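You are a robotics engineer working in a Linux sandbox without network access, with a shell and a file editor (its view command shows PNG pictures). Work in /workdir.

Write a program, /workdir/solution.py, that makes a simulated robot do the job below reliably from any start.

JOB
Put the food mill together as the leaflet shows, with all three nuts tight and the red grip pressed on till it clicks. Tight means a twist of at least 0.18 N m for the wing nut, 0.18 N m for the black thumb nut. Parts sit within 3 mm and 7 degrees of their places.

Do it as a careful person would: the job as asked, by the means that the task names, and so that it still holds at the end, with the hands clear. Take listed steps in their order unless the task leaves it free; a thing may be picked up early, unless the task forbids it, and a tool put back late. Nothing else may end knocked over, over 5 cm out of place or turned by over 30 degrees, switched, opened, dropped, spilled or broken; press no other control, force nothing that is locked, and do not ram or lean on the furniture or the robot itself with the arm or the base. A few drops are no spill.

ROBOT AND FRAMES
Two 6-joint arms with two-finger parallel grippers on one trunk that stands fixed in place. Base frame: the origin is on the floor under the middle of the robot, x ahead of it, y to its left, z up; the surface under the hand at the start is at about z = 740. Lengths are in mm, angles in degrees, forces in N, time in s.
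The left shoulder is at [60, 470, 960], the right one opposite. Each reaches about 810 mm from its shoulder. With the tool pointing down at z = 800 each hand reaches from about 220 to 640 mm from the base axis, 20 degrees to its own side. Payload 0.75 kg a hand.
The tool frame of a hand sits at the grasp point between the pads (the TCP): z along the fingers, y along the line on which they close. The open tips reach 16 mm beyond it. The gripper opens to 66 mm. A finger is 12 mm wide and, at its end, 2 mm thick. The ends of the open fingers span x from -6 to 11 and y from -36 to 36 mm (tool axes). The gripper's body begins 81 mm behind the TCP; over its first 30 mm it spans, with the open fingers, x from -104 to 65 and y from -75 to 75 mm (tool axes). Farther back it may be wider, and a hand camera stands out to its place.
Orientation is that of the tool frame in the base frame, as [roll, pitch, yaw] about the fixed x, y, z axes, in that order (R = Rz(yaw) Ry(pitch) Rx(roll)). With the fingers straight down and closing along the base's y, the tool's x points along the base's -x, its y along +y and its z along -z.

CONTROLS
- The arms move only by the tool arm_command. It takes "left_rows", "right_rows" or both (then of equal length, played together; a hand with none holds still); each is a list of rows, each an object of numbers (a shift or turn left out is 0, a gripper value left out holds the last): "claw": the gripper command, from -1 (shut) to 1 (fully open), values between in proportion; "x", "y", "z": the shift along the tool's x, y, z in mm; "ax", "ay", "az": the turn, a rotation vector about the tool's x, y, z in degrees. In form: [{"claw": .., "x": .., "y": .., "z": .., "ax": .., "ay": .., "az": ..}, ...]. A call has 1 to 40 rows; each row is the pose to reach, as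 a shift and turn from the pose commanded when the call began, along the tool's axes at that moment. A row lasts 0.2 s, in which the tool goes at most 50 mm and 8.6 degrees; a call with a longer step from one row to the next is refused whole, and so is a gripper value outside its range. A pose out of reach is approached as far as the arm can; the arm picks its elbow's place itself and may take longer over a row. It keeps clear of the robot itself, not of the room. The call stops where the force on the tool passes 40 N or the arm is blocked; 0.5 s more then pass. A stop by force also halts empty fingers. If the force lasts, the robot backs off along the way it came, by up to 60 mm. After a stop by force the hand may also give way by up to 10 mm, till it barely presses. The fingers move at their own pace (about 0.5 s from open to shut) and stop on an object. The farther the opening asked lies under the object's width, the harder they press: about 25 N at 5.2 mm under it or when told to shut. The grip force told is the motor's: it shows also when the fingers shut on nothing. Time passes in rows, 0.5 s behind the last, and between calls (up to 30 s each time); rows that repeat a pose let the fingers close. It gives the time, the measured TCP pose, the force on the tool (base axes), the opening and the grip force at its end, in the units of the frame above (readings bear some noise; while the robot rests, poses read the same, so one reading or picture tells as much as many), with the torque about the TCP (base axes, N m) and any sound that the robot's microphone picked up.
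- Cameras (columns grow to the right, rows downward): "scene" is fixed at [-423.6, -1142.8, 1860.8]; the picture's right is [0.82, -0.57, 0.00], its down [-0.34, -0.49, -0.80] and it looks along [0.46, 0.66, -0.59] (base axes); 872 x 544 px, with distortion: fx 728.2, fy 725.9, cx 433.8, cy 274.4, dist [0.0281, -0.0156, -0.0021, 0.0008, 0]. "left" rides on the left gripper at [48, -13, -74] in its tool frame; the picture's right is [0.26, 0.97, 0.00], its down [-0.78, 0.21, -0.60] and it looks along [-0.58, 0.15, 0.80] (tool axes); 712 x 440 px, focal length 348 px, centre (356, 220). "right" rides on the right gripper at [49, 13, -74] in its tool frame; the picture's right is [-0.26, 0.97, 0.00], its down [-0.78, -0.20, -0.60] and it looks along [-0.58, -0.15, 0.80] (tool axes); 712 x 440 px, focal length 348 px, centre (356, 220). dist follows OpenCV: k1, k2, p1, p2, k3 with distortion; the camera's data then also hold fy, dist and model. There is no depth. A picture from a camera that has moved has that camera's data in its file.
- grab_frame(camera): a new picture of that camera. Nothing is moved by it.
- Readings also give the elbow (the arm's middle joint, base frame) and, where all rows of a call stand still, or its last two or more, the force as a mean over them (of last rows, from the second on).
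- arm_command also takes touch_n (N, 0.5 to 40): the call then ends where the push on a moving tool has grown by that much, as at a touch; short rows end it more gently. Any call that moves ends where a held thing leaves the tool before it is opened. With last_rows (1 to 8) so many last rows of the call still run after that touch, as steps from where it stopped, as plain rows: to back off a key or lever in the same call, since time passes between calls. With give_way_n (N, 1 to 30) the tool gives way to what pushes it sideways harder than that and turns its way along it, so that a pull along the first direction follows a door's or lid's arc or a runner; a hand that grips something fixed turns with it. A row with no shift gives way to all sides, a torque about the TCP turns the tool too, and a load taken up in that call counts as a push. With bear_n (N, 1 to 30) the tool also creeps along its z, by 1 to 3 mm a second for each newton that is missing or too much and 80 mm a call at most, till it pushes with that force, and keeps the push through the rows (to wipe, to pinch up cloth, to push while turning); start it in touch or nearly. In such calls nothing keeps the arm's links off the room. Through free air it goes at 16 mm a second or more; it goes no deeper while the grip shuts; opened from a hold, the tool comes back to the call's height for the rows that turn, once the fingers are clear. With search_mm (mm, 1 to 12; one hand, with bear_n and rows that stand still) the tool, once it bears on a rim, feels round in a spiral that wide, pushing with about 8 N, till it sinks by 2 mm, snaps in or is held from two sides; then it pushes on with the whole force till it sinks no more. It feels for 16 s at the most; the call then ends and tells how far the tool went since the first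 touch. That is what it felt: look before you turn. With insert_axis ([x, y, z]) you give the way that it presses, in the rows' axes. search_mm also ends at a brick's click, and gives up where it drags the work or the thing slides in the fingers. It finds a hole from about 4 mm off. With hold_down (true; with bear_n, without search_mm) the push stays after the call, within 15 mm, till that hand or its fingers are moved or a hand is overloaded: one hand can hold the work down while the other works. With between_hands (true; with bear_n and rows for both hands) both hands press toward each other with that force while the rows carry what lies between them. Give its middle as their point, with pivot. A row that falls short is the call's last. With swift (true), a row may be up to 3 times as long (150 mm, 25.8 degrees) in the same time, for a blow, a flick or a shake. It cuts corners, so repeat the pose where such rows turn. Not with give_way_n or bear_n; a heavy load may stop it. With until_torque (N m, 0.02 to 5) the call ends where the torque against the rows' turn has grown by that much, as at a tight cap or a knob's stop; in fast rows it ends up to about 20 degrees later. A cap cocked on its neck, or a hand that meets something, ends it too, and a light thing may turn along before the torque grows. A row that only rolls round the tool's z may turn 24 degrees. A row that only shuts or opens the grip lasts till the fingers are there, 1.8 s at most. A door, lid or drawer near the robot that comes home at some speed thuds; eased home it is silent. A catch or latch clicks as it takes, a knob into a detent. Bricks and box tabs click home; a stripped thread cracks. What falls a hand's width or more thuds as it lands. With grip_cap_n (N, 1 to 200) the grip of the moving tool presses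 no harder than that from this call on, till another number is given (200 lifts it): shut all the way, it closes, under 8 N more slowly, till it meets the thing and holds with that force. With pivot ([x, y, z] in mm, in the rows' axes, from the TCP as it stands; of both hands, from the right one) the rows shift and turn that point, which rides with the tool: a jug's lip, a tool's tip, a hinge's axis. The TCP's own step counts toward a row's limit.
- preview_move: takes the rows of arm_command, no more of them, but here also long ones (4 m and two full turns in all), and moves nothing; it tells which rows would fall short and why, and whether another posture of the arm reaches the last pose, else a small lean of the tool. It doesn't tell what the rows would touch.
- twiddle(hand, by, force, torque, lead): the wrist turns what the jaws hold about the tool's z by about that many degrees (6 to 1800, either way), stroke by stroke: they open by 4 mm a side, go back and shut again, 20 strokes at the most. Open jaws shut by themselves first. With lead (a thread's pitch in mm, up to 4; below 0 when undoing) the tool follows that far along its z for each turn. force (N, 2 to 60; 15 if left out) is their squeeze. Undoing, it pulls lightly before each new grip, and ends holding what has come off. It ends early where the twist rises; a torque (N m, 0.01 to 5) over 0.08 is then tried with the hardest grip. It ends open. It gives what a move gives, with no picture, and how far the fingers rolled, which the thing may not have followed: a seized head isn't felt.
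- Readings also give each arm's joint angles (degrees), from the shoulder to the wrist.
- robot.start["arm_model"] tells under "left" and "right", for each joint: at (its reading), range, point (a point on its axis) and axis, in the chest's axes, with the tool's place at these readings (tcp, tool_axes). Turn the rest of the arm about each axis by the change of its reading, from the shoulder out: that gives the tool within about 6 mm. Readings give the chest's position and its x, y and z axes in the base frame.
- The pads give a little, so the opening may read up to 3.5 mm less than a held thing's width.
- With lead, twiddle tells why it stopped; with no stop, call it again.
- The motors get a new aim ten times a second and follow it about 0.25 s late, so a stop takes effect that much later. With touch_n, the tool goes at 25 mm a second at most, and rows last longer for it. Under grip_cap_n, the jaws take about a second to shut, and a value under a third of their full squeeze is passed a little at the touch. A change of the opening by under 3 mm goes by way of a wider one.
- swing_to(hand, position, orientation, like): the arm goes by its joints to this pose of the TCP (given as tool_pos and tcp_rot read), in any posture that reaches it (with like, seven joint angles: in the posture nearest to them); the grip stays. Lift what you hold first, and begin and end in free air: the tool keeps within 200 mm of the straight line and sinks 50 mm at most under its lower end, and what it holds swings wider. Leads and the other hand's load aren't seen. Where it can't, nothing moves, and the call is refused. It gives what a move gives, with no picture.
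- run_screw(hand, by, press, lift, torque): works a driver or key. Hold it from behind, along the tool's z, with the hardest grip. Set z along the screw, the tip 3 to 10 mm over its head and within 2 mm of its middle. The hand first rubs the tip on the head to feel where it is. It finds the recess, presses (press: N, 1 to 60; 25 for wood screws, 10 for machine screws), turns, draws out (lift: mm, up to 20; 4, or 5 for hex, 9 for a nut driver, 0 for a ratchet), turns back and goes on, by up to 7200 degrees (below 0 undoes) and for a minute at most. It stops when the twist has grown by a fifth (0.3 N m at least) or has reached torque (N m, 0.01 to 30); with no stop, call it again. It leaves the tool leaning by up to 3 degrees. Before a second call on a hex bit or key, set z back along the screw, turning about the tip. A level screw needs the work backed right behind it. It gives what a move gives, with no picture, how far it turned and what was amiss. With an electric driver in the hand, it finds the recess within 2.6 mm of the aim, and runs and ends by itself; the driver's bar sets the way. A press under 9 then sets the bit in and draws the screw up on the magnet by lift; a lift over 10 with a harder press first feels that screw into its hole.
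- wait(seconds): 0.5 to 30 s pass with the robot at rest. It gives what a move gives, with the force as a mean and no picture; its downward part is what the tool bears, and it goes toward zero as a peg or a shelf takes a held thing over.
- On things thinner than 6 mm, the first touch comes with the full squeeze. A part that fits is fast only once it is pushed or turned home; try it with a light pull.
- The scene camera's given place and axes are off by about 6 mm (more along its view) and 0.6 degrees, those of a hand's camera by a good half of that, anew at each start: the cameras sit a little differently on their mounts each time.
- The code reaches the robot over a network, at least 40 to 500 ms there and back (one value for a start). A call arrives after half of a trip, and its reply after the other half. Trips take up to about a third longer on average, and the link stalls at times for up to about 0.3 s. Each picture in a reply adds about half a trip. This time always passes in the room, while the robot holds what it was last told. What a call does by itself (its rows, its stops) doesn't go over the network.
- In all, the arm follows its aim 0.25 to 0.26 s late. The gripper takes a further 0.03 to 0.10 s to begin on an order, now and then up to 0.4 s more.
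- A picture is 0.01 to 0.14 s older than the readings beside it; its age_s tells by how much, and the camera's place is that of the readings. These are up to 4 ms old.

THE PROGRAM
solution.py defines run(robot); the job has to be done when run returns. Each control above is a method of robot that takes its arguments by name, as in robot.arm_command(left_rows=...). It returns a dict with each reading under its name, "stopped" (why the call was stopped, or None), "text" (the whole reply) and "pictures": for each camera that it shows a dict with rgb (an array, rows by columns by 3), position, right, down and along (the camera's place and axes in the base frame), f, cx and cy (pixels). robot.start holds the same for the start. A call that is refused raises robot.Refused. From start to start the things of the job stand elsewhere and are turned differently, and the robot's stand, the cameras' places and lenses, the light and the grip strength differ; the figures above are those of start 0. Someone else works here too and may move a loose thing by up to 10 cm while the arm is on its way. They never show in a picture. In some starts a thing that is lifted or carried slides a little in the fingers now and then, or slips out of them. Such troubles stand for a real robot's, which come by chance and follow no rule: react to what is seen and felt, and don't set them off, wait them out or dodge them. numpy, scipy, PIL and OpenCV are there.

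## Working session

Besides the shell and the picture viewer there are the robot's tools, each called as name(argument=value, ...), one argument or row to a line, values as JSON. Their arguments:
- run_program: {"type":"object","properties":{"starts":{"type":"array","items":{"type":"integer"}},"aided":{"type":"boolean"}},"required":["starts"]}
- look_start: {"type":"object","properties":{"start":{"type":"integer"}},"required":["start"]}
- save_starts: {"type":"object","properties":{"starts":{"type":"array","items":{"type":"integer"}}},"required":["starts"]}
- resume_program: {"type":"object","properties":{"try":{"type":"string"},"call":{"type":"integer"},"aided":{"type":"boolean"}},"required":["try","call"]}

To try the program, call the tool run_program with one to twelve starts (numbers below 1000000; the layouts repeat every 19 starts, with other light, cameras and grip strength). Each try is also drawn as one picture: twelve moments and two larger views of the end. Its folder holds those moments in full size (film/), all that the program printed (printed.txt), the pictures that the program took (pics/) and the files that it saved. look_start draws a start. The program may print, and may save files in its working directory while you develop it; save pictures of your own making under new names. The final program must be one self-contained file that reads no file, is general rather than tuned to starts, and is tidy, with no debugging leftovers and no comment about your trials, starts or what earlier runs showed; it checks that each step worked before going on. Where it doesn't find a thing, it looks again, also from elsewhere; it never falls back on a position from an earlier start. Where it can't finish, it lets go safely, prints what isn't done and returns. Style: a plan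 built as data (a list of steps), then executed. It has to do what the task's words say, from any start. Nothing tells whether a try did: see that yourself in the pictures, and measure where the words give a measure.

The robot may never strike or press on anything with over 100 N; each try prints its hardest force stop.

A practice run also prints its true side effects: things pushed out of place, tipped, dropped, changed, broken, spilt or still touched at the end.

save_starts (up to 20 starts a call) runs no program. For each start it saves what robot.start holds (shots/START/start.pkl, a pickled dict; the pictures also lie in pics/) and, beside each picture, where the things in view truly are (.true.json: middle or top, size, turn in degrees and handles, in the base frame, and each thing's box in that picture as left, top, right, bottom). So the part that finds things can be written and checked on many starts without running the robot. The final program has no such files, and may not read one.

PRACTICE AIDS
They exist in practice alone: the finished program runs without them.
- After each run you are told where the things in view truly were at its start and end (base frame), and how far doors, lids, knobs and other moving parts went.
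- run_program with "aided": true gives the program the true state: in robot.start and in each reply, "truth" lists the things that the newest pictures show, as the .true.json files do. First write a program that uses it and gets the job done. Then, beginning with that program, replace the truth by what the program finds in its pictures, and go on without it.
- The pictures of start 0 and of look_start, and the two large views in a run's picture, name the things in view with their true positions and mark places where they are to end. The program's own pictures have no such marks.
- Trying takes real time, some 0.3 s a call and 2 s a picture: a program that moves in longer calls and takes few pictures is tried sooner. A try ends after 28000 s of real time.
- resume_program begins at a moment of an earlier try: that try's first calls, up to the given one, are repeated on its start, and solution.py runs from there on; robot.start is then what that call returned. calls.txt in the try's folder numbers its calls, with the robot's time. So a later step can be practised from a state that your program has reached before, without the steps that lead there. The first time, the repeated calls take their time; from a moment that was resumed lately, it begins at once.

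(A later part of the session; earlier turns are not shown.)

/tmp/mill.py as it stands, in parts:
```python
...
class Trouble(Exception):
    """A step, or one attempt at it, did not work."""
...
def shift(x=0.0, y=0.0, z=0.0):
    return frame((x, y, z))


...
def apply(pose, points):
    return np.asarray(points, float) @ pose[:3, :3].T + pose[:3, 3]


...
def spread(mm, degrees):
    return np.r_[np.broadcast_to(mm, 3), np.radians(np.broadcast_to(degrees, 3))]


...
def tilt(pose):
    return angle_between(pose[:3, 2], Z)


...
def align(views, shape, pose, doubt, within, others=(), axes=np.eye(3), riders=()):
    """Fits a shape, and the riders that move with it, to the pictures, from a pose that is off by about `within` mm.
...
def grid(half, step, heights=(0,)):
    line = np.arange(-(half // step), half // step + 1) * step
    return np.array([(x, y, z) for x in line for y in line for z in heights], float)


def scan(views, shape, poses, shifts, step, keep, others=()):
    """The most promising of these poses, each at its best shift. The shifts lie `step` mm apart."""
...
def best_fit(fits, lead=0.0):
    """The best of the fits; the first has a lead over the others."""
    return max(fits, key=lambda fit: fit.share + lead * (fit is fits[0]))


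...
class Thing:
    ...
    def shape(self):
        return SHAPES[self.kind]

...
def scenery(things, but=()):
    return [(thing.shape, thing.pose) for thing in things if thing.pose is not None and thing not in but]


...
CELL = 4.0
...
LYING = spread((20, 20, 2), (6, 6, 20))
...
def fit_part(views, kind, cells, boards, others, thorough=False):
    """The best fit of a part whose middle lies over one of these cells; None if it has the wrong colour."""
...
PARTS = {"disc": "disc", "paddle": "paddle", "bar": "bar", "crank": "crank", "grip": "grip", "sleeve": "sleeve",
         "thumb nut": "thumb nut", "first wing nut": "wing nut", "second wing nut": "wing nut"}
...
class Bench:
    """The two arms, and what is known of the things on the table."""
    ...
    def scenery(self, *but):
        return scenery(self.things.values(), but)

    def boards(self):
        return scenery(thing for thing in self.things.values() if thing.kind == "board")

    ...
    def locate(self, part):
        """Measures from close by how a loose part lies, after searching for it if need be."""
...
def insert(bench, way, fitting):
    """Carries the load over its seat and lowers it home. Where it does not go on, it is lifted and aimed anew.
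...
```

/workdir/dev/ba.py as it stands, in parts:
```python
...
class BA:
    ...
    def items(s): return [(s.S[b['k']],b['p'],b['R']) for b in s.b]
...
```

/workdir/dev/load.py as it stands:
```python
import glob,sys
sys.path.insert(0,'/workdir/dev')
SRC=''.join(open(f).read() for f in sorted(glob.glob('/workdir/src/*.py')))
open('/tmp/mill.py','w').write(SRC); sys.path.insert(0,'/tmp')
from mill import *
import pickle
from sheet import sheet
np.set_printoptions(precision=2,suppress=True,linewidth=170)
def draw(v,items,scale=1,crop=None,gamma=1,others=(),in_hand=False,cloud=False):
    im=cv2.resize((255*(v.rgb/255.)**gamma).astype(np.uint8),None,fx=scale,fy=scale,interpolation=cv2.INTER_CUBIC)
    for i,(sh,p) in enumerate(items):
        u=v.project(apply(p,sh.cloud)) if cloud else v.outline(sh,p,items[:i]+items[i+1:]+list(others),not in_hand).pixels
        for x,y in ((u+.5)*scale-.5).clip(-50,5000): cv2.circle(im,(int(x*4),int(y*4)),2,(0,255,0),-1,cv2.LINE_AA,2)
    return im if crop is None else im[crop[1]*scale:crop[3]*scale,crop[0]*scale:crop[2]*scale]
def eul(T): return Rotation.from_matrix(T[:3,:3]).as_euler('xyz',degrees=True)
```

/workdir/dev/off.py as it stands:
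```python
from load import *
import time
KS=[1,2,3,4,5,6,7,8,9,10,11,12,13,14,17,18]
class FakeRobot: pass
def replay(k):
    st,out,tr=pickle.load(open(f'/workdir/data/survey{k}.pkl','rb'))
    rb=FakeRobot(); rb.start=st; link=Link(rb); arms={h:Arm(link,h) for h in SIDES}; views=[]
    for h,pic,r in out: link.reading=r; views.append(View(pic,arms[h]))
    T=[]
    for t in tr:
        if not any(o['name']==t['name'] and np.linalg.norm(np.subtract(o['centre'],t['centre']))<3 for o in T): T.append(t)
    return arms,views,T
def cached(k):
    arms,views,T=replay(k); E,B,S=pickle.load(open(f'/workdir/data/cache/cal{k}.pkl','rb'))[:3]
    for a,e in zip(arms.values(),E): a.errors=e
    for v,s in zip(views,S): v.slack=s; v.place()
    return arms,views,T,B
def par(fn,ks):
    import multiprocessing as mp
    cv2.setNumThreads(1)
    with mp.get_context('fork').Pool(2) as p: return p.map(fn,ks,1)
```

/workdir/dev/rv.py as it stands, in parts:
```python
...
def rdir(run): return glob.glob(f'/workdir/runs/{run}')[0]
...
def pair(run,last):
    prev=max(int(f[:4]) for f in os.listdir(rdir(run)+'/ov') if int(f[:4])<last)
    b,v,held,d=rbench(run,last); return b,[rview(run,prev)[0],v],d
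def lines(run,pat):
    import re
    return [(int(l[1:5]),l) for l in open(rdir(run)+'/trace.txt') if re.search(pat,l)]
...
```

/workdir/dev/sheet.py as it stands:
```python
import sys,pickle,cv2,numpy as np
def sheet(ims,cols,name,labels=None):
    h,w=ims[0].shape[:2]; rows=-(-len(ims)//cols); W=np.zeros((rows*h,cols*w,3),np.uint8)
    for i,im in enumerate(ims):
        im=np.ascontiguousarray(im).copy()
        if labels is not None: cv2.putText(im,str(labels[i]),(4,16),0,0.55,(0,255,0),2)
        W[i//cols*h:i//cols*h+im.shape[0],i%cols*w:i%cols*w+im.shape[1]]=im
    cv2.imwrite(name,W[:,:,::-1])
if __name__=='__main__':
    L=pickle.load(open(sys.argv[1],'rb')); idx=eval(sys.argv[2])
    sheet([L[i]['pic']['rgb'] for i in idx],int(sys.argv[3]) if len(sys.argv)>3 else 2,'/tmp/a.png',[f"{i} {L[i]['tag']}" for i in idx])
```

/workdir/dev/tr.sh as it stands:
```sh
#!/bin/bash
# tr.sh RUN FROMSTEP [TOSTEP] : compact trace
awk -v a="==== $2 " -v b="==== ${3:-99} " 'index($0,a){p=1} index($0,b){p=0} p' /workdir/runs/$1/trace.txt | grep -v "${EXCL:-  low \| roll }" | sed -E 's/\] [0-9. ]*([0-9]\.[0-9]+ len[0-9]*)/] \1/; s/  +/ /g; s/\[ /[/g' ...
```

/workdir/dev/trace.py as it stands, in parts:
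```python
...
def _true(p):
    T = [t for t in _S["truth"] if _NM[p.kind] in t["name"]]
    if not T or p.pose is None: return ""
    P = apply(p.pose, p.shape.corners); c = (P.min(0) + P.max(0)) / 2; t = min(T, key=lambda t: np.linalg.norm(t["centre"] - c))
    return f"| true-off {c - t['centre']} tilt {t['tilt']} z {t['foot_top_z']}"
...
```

```bash
cd /workdir && export OMP_NUM_THREADS=1 OPENBLAS_NUM_THREADS=1; cat > dev/loc.py <<'E'
# loc.py 'RUNS' [kinds] : replay of Bench.locate against the truth
import sys,time,re; sys.path.insert(0,'/workdir/dev')
from rv import *
from off import par
import mill
NM = {'disc': 'disc', 'paddle': 'paddle', 'bar': 'bridge', 'crank': 'mill crank', 'grip': 'grip', 'sleeve': 'sleeve', 'thumb nut': 'thumb', 'wing nut': 'wing'}
def cases(pat):
    for run in sorted(os.path.basename(p) for p in glob.glob('/workdir/runs/'+pat)):
        for n,l in lines(run,r'\] locate '):
            yield run,n,re.search(r'locate (.*?) \[',l)[1]
def setup(c):
    run,n,name=c; b,views,d=pair(run,n); part=b.things[name]
    b.views_of=lambda *a: views
    def search(p): raise Trouble('search')
    b.search=search
    return b,views,d,part
def err(part,pose,d):
    T=[t for t in d['truth'] if NM[part.kind] in t['name']]
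    if not T: return np.full(3,np.nan),np.nan
    P=apply(pose,part.shape.corners); c=(P.min(0)+P.max(0))/2; t=min(T,key=lambda t:np.linalg.norm(t['centre']-c))
    a,e=t['tilt'],tilt(pose)
    if part.kind in('bar','sleeve'): a,e=min(a,180-a),min(e,180-e)
    return c-t['centre'],e-a
def f(c):
    b,views,d,part=setup(c); t=time.process_time()
    if part.pose is None: return c,None
    try: b.locate(part)
    except Trouble: return c,None
    sh=align(views,part.shape,part.pose,spread(0.01,0.01),0.5,b.scenery(part)).share
    return c,(part.pose,sh,*err(part,part.pose,d),time.process_time()-t)
if __name__=='__main__':
    C=[c for c in cases(sys.argv[1]) if len(sys.argv)<4 or any(k in c[2] for k in sys.argv[3].split(','))]
    R=dict(par(f,C)); pickle.dump(R,open(f'/tmp/loc_{sys.argv[2]}.pkl','wb'))
    old=pickle.load(open('/tmp/loc_old.pkl','rb'))
    s=lambda r:'None' if r is None else f'{r[1]:.2f} z{r[2][2]:+.1f} t{r[3]:+.0f}'
    for c,r in R.items():
        o=old.get(c)
        if r is None or abs(r[2][2])>3 or abs(r[3])>7 or (o is not None and (abs(o[1]-r[1])>.08 or abs(o[2][2]-r[2][2])>2)) or o is None: print(c[0][2:],c[1],c[2],s(o),'->',s(r))
    g=[r for r in R.values() if r is not None]; print(len(g),'mean share %.3f'%np.mean([r[1] for r in g]),'rms z %.2f'%np.sqrt(np.nanmean([r[2][2]**2 for r in g])),'cpu %.1f'%np.mean([r[4] for r in g]))
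E
time python dev/loc.py '03[4-7]_*' old
```

```text
4_start101 319 second wing nut 0.38 z+3.2 t-2 -> 0.38 z+3.2 t-2
4_start108 105 disc 0.57 z-4.9 t+1 -> 0.57 z-4.9 t+1
4_start109 251 first wing nut 0.59 z+5.6 t+0 -> 0.59 z+5.6 t+0
4_start96 326 second wing nut 0.35 z+3.3 t-4 -> 0.35 z+3.3 t-4
5_start115 310 second wing nut 0.32 z-0.1 t-10 -> 0.32 z-0.1 t-10
5_start115 326 second wing nut 0.35 z-0.0 t-10 -> 0.35 z-0.0 t-10
5_start116 321 second wing nut 0.42 z+3.1 t-2 -> 0.42 z+3.1 t-2
5_start116 343 second wing nut 0.49 z+3.1 t-2 -> 0.49 z+3.1 t-2
5_start121 501 crank 0.45 z+3.0 t+5 -> 0.45 z+3.0 t+5
5_start121 505 crank 0.49 z+3.2 t+2 -> 0.49 z+3.2 t+2
5_start121 547 crank 0.46 z+3.1 t+1 -> 0.46 z+3.1 t+1
5_start123 489 crank 0.45 z-4.2 t+0 -> 0.45 z-4.2 t+0
5_start127 105 disc 0.68 z-3.4 t+0 -> 0.68 z-3.4 t+0
5_start131 222 first wing nut 0.29 z+3.3 t-2 -> 0.29 z+3.3 t-2
5_start131 241 first wing nut 0.32 z+3.6 t-2 -> 0.32 z+3.6 t-2
6_start115 318 second wing nut 0.38 z+3.9 t-2 -> 0.38 z+3.9 t-2
6_start123 378 crank 0.40 z-4.0 t+0 -> 0.40 z-4.0 t+0
6_start134 317 second wing nut 0.41 z+4.5 t+4 -> 0.41 z+4.5 t+4
6_start135 395 second wing nut 0.40 z+3.2 t-3 -> 0.40 z+3.2 t-3
6_start137 459 thumb nut 0.45 z-1.3 t-9 -> 0.45 z-1.3 t-9
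6_start143 302 first wing nut 0.34 z+3.3 t+1 -> 0.34 z+3.3 t+1
6_start146 111 disc 0.68 z-3.8 t+1 -> 0.68 z-3.8 t+1
6_start150 184 bar 0.69 z-3.8 t+4 -> 0.69 z-3.8 t+4
6_start150 281 first wing nut 0.35 z+3.4 t-2 -> 0.35 z+3.4 t-2
6_start150 455 crank 0.36 z-0.9 t+173 -> 0.36 z-0.9 t+173
7_start152 187 bar 0.56 z+5.4 t+1 -> 0.56 z+5.4 t+1
7_start153 339 second wing nut 0.57 z+4.8 t+0 -> 0.57 z+4.8 t+0
7_start154 78 disc 0.65 z+3.0 t+1 -> 0.65 z+3.0 t+1
7_start154 315 first wing nut 0.59 z+3.2 t-0 -> 0.59 z+3.2 t-0
7_start154 341 first wing nut 0.47 z+0.7 t+8 -> 0.47 z+0.7 t+8
7_start154 363 first wing nut 0.36 z+1.6 t+11 -> 0.36 z+1.6 t+11
7_start154 554 second wing nut 0.52 z+3.0 t+6 -> 0.52 z+3.0 t+6
7_start154 784 grip 0.53 z+3.0 t+7 -> 0.53 z+3.0 t+7
7_start156 183 paddle 0.58 z+15.4 t+1 -> 0.58 z+15.4 t+1
7_start156 472 second wing nut 0.59 z+3.8 t+0 -> 0.59 z+3.8 t+0
7_start158 335 second wing nut 0.36 z+3.4 t-2 -> 0.36 z+3.4 t-2
7_start161 437 crank 0.56 z-4.7 t-0 -> 0.56 z-4.7 t-0
7_start162 165 disc 0.53 z+7.5 t-2 -> 0.53 z+7.5 t-2
7_start162 177 disc 0.55 z+6.8 t+1 -> 0.55 z+6.8 t+1
7_start162 181 disc 0.51 z+6.8 t+1 -> 0.51 z+6.8 t+1
7_start162 193 disc 0.46 z+7.1 t+1 -> 0.46 z+7.1 t+1
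7_start162 205 disc 0.54 z+6.9 t+1 -> 0.54 z+6.9 t+1
7_start162 209 disc 0.55 z+6.4 t+1 -> 0.55 z+6.4 t+1
7_start162 222 disc 0.53 z+6.8 t+1 -> 0.53 z+6.8 t+1
7_start162 226 disc 0.48 z+6.9 t+1 -> 0.48 z+6.9 t+1
7_start162 240 disc 0.45 z+6.8 t+1 -> 0.45 z+6.8 t+1
7_start162 244 disc 0.52 z+6.7 t+1 -> 0.52 z+6.7 t+1
7_start162 256 disc 0.53 z+6.9 t+1 -> 0.53 z+6.9 t+1
7_start163 463 second wing nut 0.22 z+3.6 t-1 -> 0.22 z+3.6 t-1
7_start163 481 second wing nut 0.27 z+3.6 t-3 -> 0.27 z+3.6 t-3
523 mean share 0.534 rms z 2.04 cpu 0.9
real	4m26.480s
user	8m20.177s
sys	0m8.954s
```

```bash
cd /workdir && export OMP_NUM_THREADS=1 OPENBLAS_NUM_THREADS=1; sed -i 's/P=apply(pose,part.shape.corners); c=(P.min(0)+P.max(0))\/2; t=min/c=apply(pose,part.shape.middle); t=min/' dev/loc.py; sed -i 's/P = apply(p.pose, p.shape.corners); c = (P.min(0) + P.max(0)) \/ 2; t = min/c = p.middle; t = min/' dev/trace.py; python - <<'E'
import sys; sys.path.insert(0,'dev')
from loc import *
R=pickle.load(open('/tmp/loc_old.pkl','rb'))
for c,r in R.items():
    d=pickle.load(open(f'{rdir(c[0])}/ov/{c[1]:04d}.pkl','rb')); part=Thing(c[2],PARTS[c[2]])
    e,t=err(part,r[0],d); R[c]=(r[0],r[1],e,t,r[4])
    if abs(e[2])>2.5 or abs(t)>6: print(c[0][2:],c[1],c[2],round(r[1],2),e,round(t),round(tilt(r[0])))
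pickle.dump(R,open('/tmp/loc_old.pkl','wb'))
E
bash dev/tr.sh 036_start150 9 10 | head -24; cd dev; python crop.py 036_start150:455*:crank 035_start115:310*:second_wing_nut 037_start154:341*,363*:first_wing_nut 60
```

```text
4_start107 134 disc 0.69 [2.12 1.12 2.73] 1 1
4_start107 434 second wing nut 0.35 [-0.96 -1.43  2.62] 1 1
4_start107 720 grip 0.62 [0.19 0.23 2.55] 0 2
4_start109 251 first wing nut 0.59 [ 1.39 -1.46  3.22] 0 47
4_start95 244 first wing nut 0.61 [3.95 0.28 2.74] 0 1
4_start95 327 second wing nut 0.29 [5.25 0.57 2.52] 1 1
5_start115 310 second wing nut 0.32 [-0.96 -0.24 -0.16] -10 1
5_start115 326 second wing nut 0.35 [-1.38 -0.14 -0.06] -10 1
5_start121 505 crank 0.49 [0.17 1.76 2.86] 2 92
5_start121 547 crank 0.46 [0.44 1.67 2.77] 1 91
5_start124 339 second wing nut 0.24 [-2.99 -9.36  2.53] 1 1
6_start137 459 thumb nut 0.45 [-0.21  0.17 -0.07] -9 24
6_start143 302 first wing nut 0.34 [ -0.48 -10.51   3.32] 1 1
6_start150 184 bar 0.69 [ 8.31  3.1  -3.81] 4 8
6_start150 455 crank 0.36 [ 4.8  -1.88 -5.66] 173 173
7_start152 187 bar 0.56 [2.43 1.39 5.37] 1 5
7_start153 339 second wing nut 0.57 [-1.55 -0.23  3.18] 0 25
7_start154 78 disc 0.65 [-3.36  3.43  3.58] 1 1
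7_start154 315 first wing nut 0.59 [-0.98  1.25  3.06] 0 93
7_start154 341 first wing nut 0.47 [-0.74  0.03  0.21] 8 98
7_start154 363 first wing nut 0.36 [-0.96  0.61  0.91] 11 101
7_start154 554 second wing nut 0.52 [-1.34  0.46  2.65] 6 96
7_start154 784 grip 0.53 [-0.95  2.19  3.05] 7 7
7_start156 472 second wing nut 0.59 [0.9  0.39 3.78] 0 90
7_start158 238 first wing nut 0.34 [-1.66  3.93  2.73] 0 0
7_start163 855 grip 0.38 [2.55 1.56 2.55] 0 0
[449 1050s] ==== 9 set the crank on the square (cpu 115)
[455 1068s] locate crank [397.1 -145.6 763.2] t173 [-1.4 2.3 12.7 26.5 176.2 -9.6] 0.41 len1282 | true-off [6.7 -0.2 -0.9] tilt 0 z [749.0, 773.0]
[455 1068s] take crank right cost 36.2 hold 7 tilt 12->11 open 36/36 to [375. -165.2 764.4] t172
[458 1081s] settle [0.4 -0.2 0.9]
[461 1085s] grip o19.2 [-4.8 0.1 4.2 0.3 -13.2 0.2] best 0.67 first 0.42 len783
[465 1090s] grip o19.2 [-0. 0.2 0. -0.3 -0.2 -0.2] best 0.71 first 0.71 len741
[466 1093s] let go crank [380.6 -160.8 774.8] t174
[473 1105s] locate crank [382.4 -168.2 749.9] t0 [2.1 -7.5 -24.7 -10.2 -178.1 9.7] 0.62 len1860 | true-off [8.9 -0.4 1.1] tilt 0 z [749.0, 773.0]
[473 1105s] take crank right cost 1.3 hold 7 tilt 21->21 open 36/36 to [358.7 59.6 864. ] t0
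[476 1114s] settle [1. 0.1 1. ]
[479 1117s] grip o19.5 [-0.5 0.2 -0.2 -0.8 -1.2 0.6] best 0.76 first 0.72 len883
[482 1123s] grip o19.5 [0. -0. 0.3 0.5 0.6 0. ] best 0.55 first 0.54 len868
[482 1123s] track True [0.3 -0.5 1.3 0.1 0.2 0.4] z1.2 best 0.61 first 0.61 len1743
[482 1123s] on mill paddle [0. 0. 0. 0. 0. 0.] best 0.18 len69
[485 1127s] grip o19.5 [-0. -0. 0. 0. -0. -0.1] best 0.52 first 0.52 len877
[485 1127s] track True [0.9 -0.7 -0. -0. -0.1 -0.2] z1.1 best 0.56 first 0.56 len1759
[485 1127s] on mill paddle [-0.1 0.1 0. -0. 0. -1.9] best 0.33 len84
[486 1130s] settle [-0.5 0.4 -0.2]
[490 1136s] lower -> True -1.1 F [1.8 3.7 6.3]
[491 1136s] grip o19.5 [0.3 0.1 -0.5 -0.1 0.1 0.1] best 0.56 first 0.55 len746
[491 1136s] let go crank [360. 59. 864.5] t1
[501 1159s] mill True [-0.8 0.5 -0.5 -0.2 0.3 -0.1] 0.58 len4639
[501 1159s] on mill paddle [0.4 -0.5 -0. 0. -0. 1. ] best 0.58 len810
[501 1159s] inspect crank [0.4 -0.1 0.2 -2.9 1.5 90.1] 0.39 len1465 | true-off [9.8 3. 0.1] tilt 3 z [860.0, 889.0]
```

View /tmp/a.png

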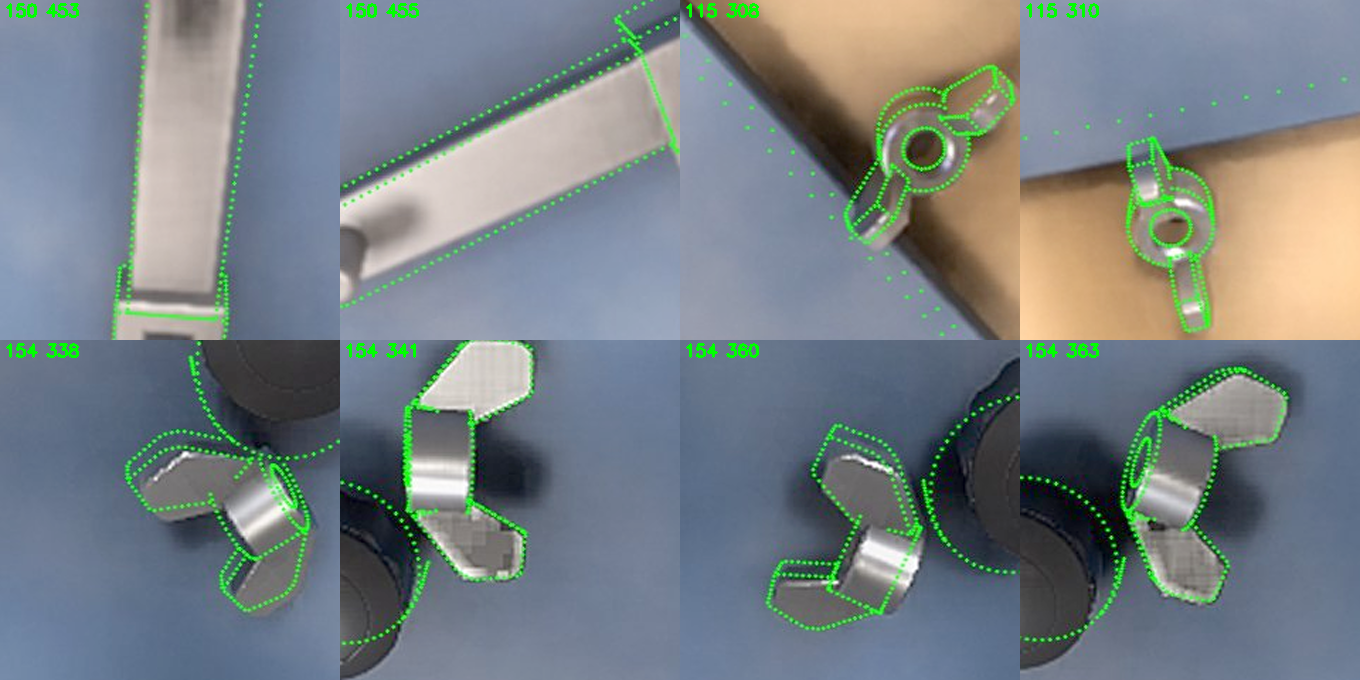

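```bash
cd /workdir && export OMP_NUM_THREADS=1 OPENBLAS_NUM_THREADS=1; cat > /tmp/t.py <<'E'
import sys; sys.path.insert(0,'/workdir/dev')
from loc import *
def polish(views,shape,fit,others):
    starts=scan(views,shape,[shift(z=z)@fit.pose for z in np.arange(-8,8.1,2)],grid(5,1),1,3,others)
    return best_fit([fit]+[align(views,shape,s,LYING,1.5,others) for s in starts])
for c in [('036_start150',455,'crank'),('036_start150',184,'bar'),('037_start152',187,'bar'),('035_start131',186,'bar'),('035_start115',310,'second wing nut'),('037_start154',363,'first wing nut'),('036_start137',459,'thumb nut')]:
    b,views,d,part=setup(c); others=b.scenery(part); sh=part.shape
    S=lambda f:f'{f.share:.2f} z{err(part,f.pose,d)[0][2]:+.1f} t{err(part,f.pose,d)[1]:+.0f}'
    own=align(views,sh,part.pose,LYING,2.5,others); anew=fit_part(views,part.kind,(part.middle+grid(8,CELL))[:,:2],b.boards(),others)
    print(c,'own',S(own),'>',S(polish(views,sh,own,others)),'| anew',S(anew),'>',S(polish(views,sh,anew,others)))
    for v in views:
        f1=best_fit([align([v],sh,s,spread((5,5,.5),(3,3,5)),2,others) for s in [part.pose,own.pose,anew.pose]+scan([v],sh,[part.pose,own.pose,anew.pose],grid(8,1),1,3,others)])
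        print('    single',S(f1),apply(f1.pose,sh.middle),round(f1.length))
E
python /tmp/t.py
```

```text
('036_start150', 455, 'crank') own 0.39 z+1.5 t+2 > 0.40 z+4.5 t+2 | anew 0.49 z-6.6 t+175 > 0.49 z-6.6 t+175
    single 0.72 z+0.5 t+1 [ 392.07 -180.38  761.5 ] 747
    single 0.80 z+0.8 t+1 [ 394.82 -179.63  761.83] 912
('036_start150', 184, 'bar') own 0.70 z-3.8 t+4 > 0.70 z-3.8 t+4 | anew 0.65 z+0.5 t+6 > 0.65 z+0.5 t+6
    single 0.94 z-0.9 t+6 [ 577.72 -321.07  751.06] 1034
    single 0.92 z-0.7 t+4 [ 578.98 -324.    751.26] 902
('037_start152', 187, 'bar') own 0.48 z+1.2 t-1 > 0.57 z+5.5 t+1 | anew 0.56 z+5.4 t+1 > 0.58 z+5.5 t+1
    single 0.95 z+1.0 t+1 [ 338.75 -300.97  751.95] 911
    single 0.87 z-1.5 t+7 [ 339.98 -298.04  749.49] 1131
('035_start131', 186, 'bar') own 0.89 z+0.9 t+5 > 0.89 z+1.4 t+5 | anew 0.90 z+0.7 t+6 > 0.90 z+0.7 t+6
    single 0.91 z+0.3 t+6 [ 578.17 -321.46  752.3 ] 1051
    single 0.89 z+0.5 t+5 [ 578.6  -322.23  752.48] 922
('035_start115', 310, 'second wing nut') own 0.17 z+3.5 t+39 > 0.22 z+9.1 t+41 | anew 0.49 z+1.3 t+0 > 0.53 z+2.4 t+1
    single 0.64 z+1.3 t+0 [ 498.2  -141.14  751.3 ] 412
    single 0.63 z+1.3 t-0 [ 497.27 -140.83  751.29] 352
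('037_start154', 363, 'first wing nut') own 0.21 z-0.5 t-1 > 0.21 z-0.5 t-1 | anew 0.44 z+2.2 t-2 > 0.46 z+2.2 t-2
    single 0.58 z+2.1 t-0 [ 389.21 -181.61  758.12] 438
    single 0.68 z-0.4 t+1 [ 390.82 -181.98  755.57] 435
('036_start137', 459, 'thumb nut') own 0.39 z+1.2 t-3 > 0.50 z+0.5 t-2 | anew 0.52 z+1.3 t+1 > 0.52 z+1.3 t+1
    single 0.67 z+0.6 t+1 [ 577.79 -275.41  754.55] 318
    single 0.65 z+0.4 t+1 [ 579.68 -275.93  754.36] 280
```

```bash
cd /workdir && wc -l src/*.py && ls
```

```text
   176 src/a_geometry.py
   218 src/b_shapes.py
   242 src/c_vision.py
   230 src/d_arm.py
   213 src/e_survey.py
   132 src/f_parts.py
   309 src/g_bench.py
   281 src/h_plan.py
   528 src/i_job.py
  2329 total
data
dev
pics
runs
shots
solution.py
src
src_old
start0
```

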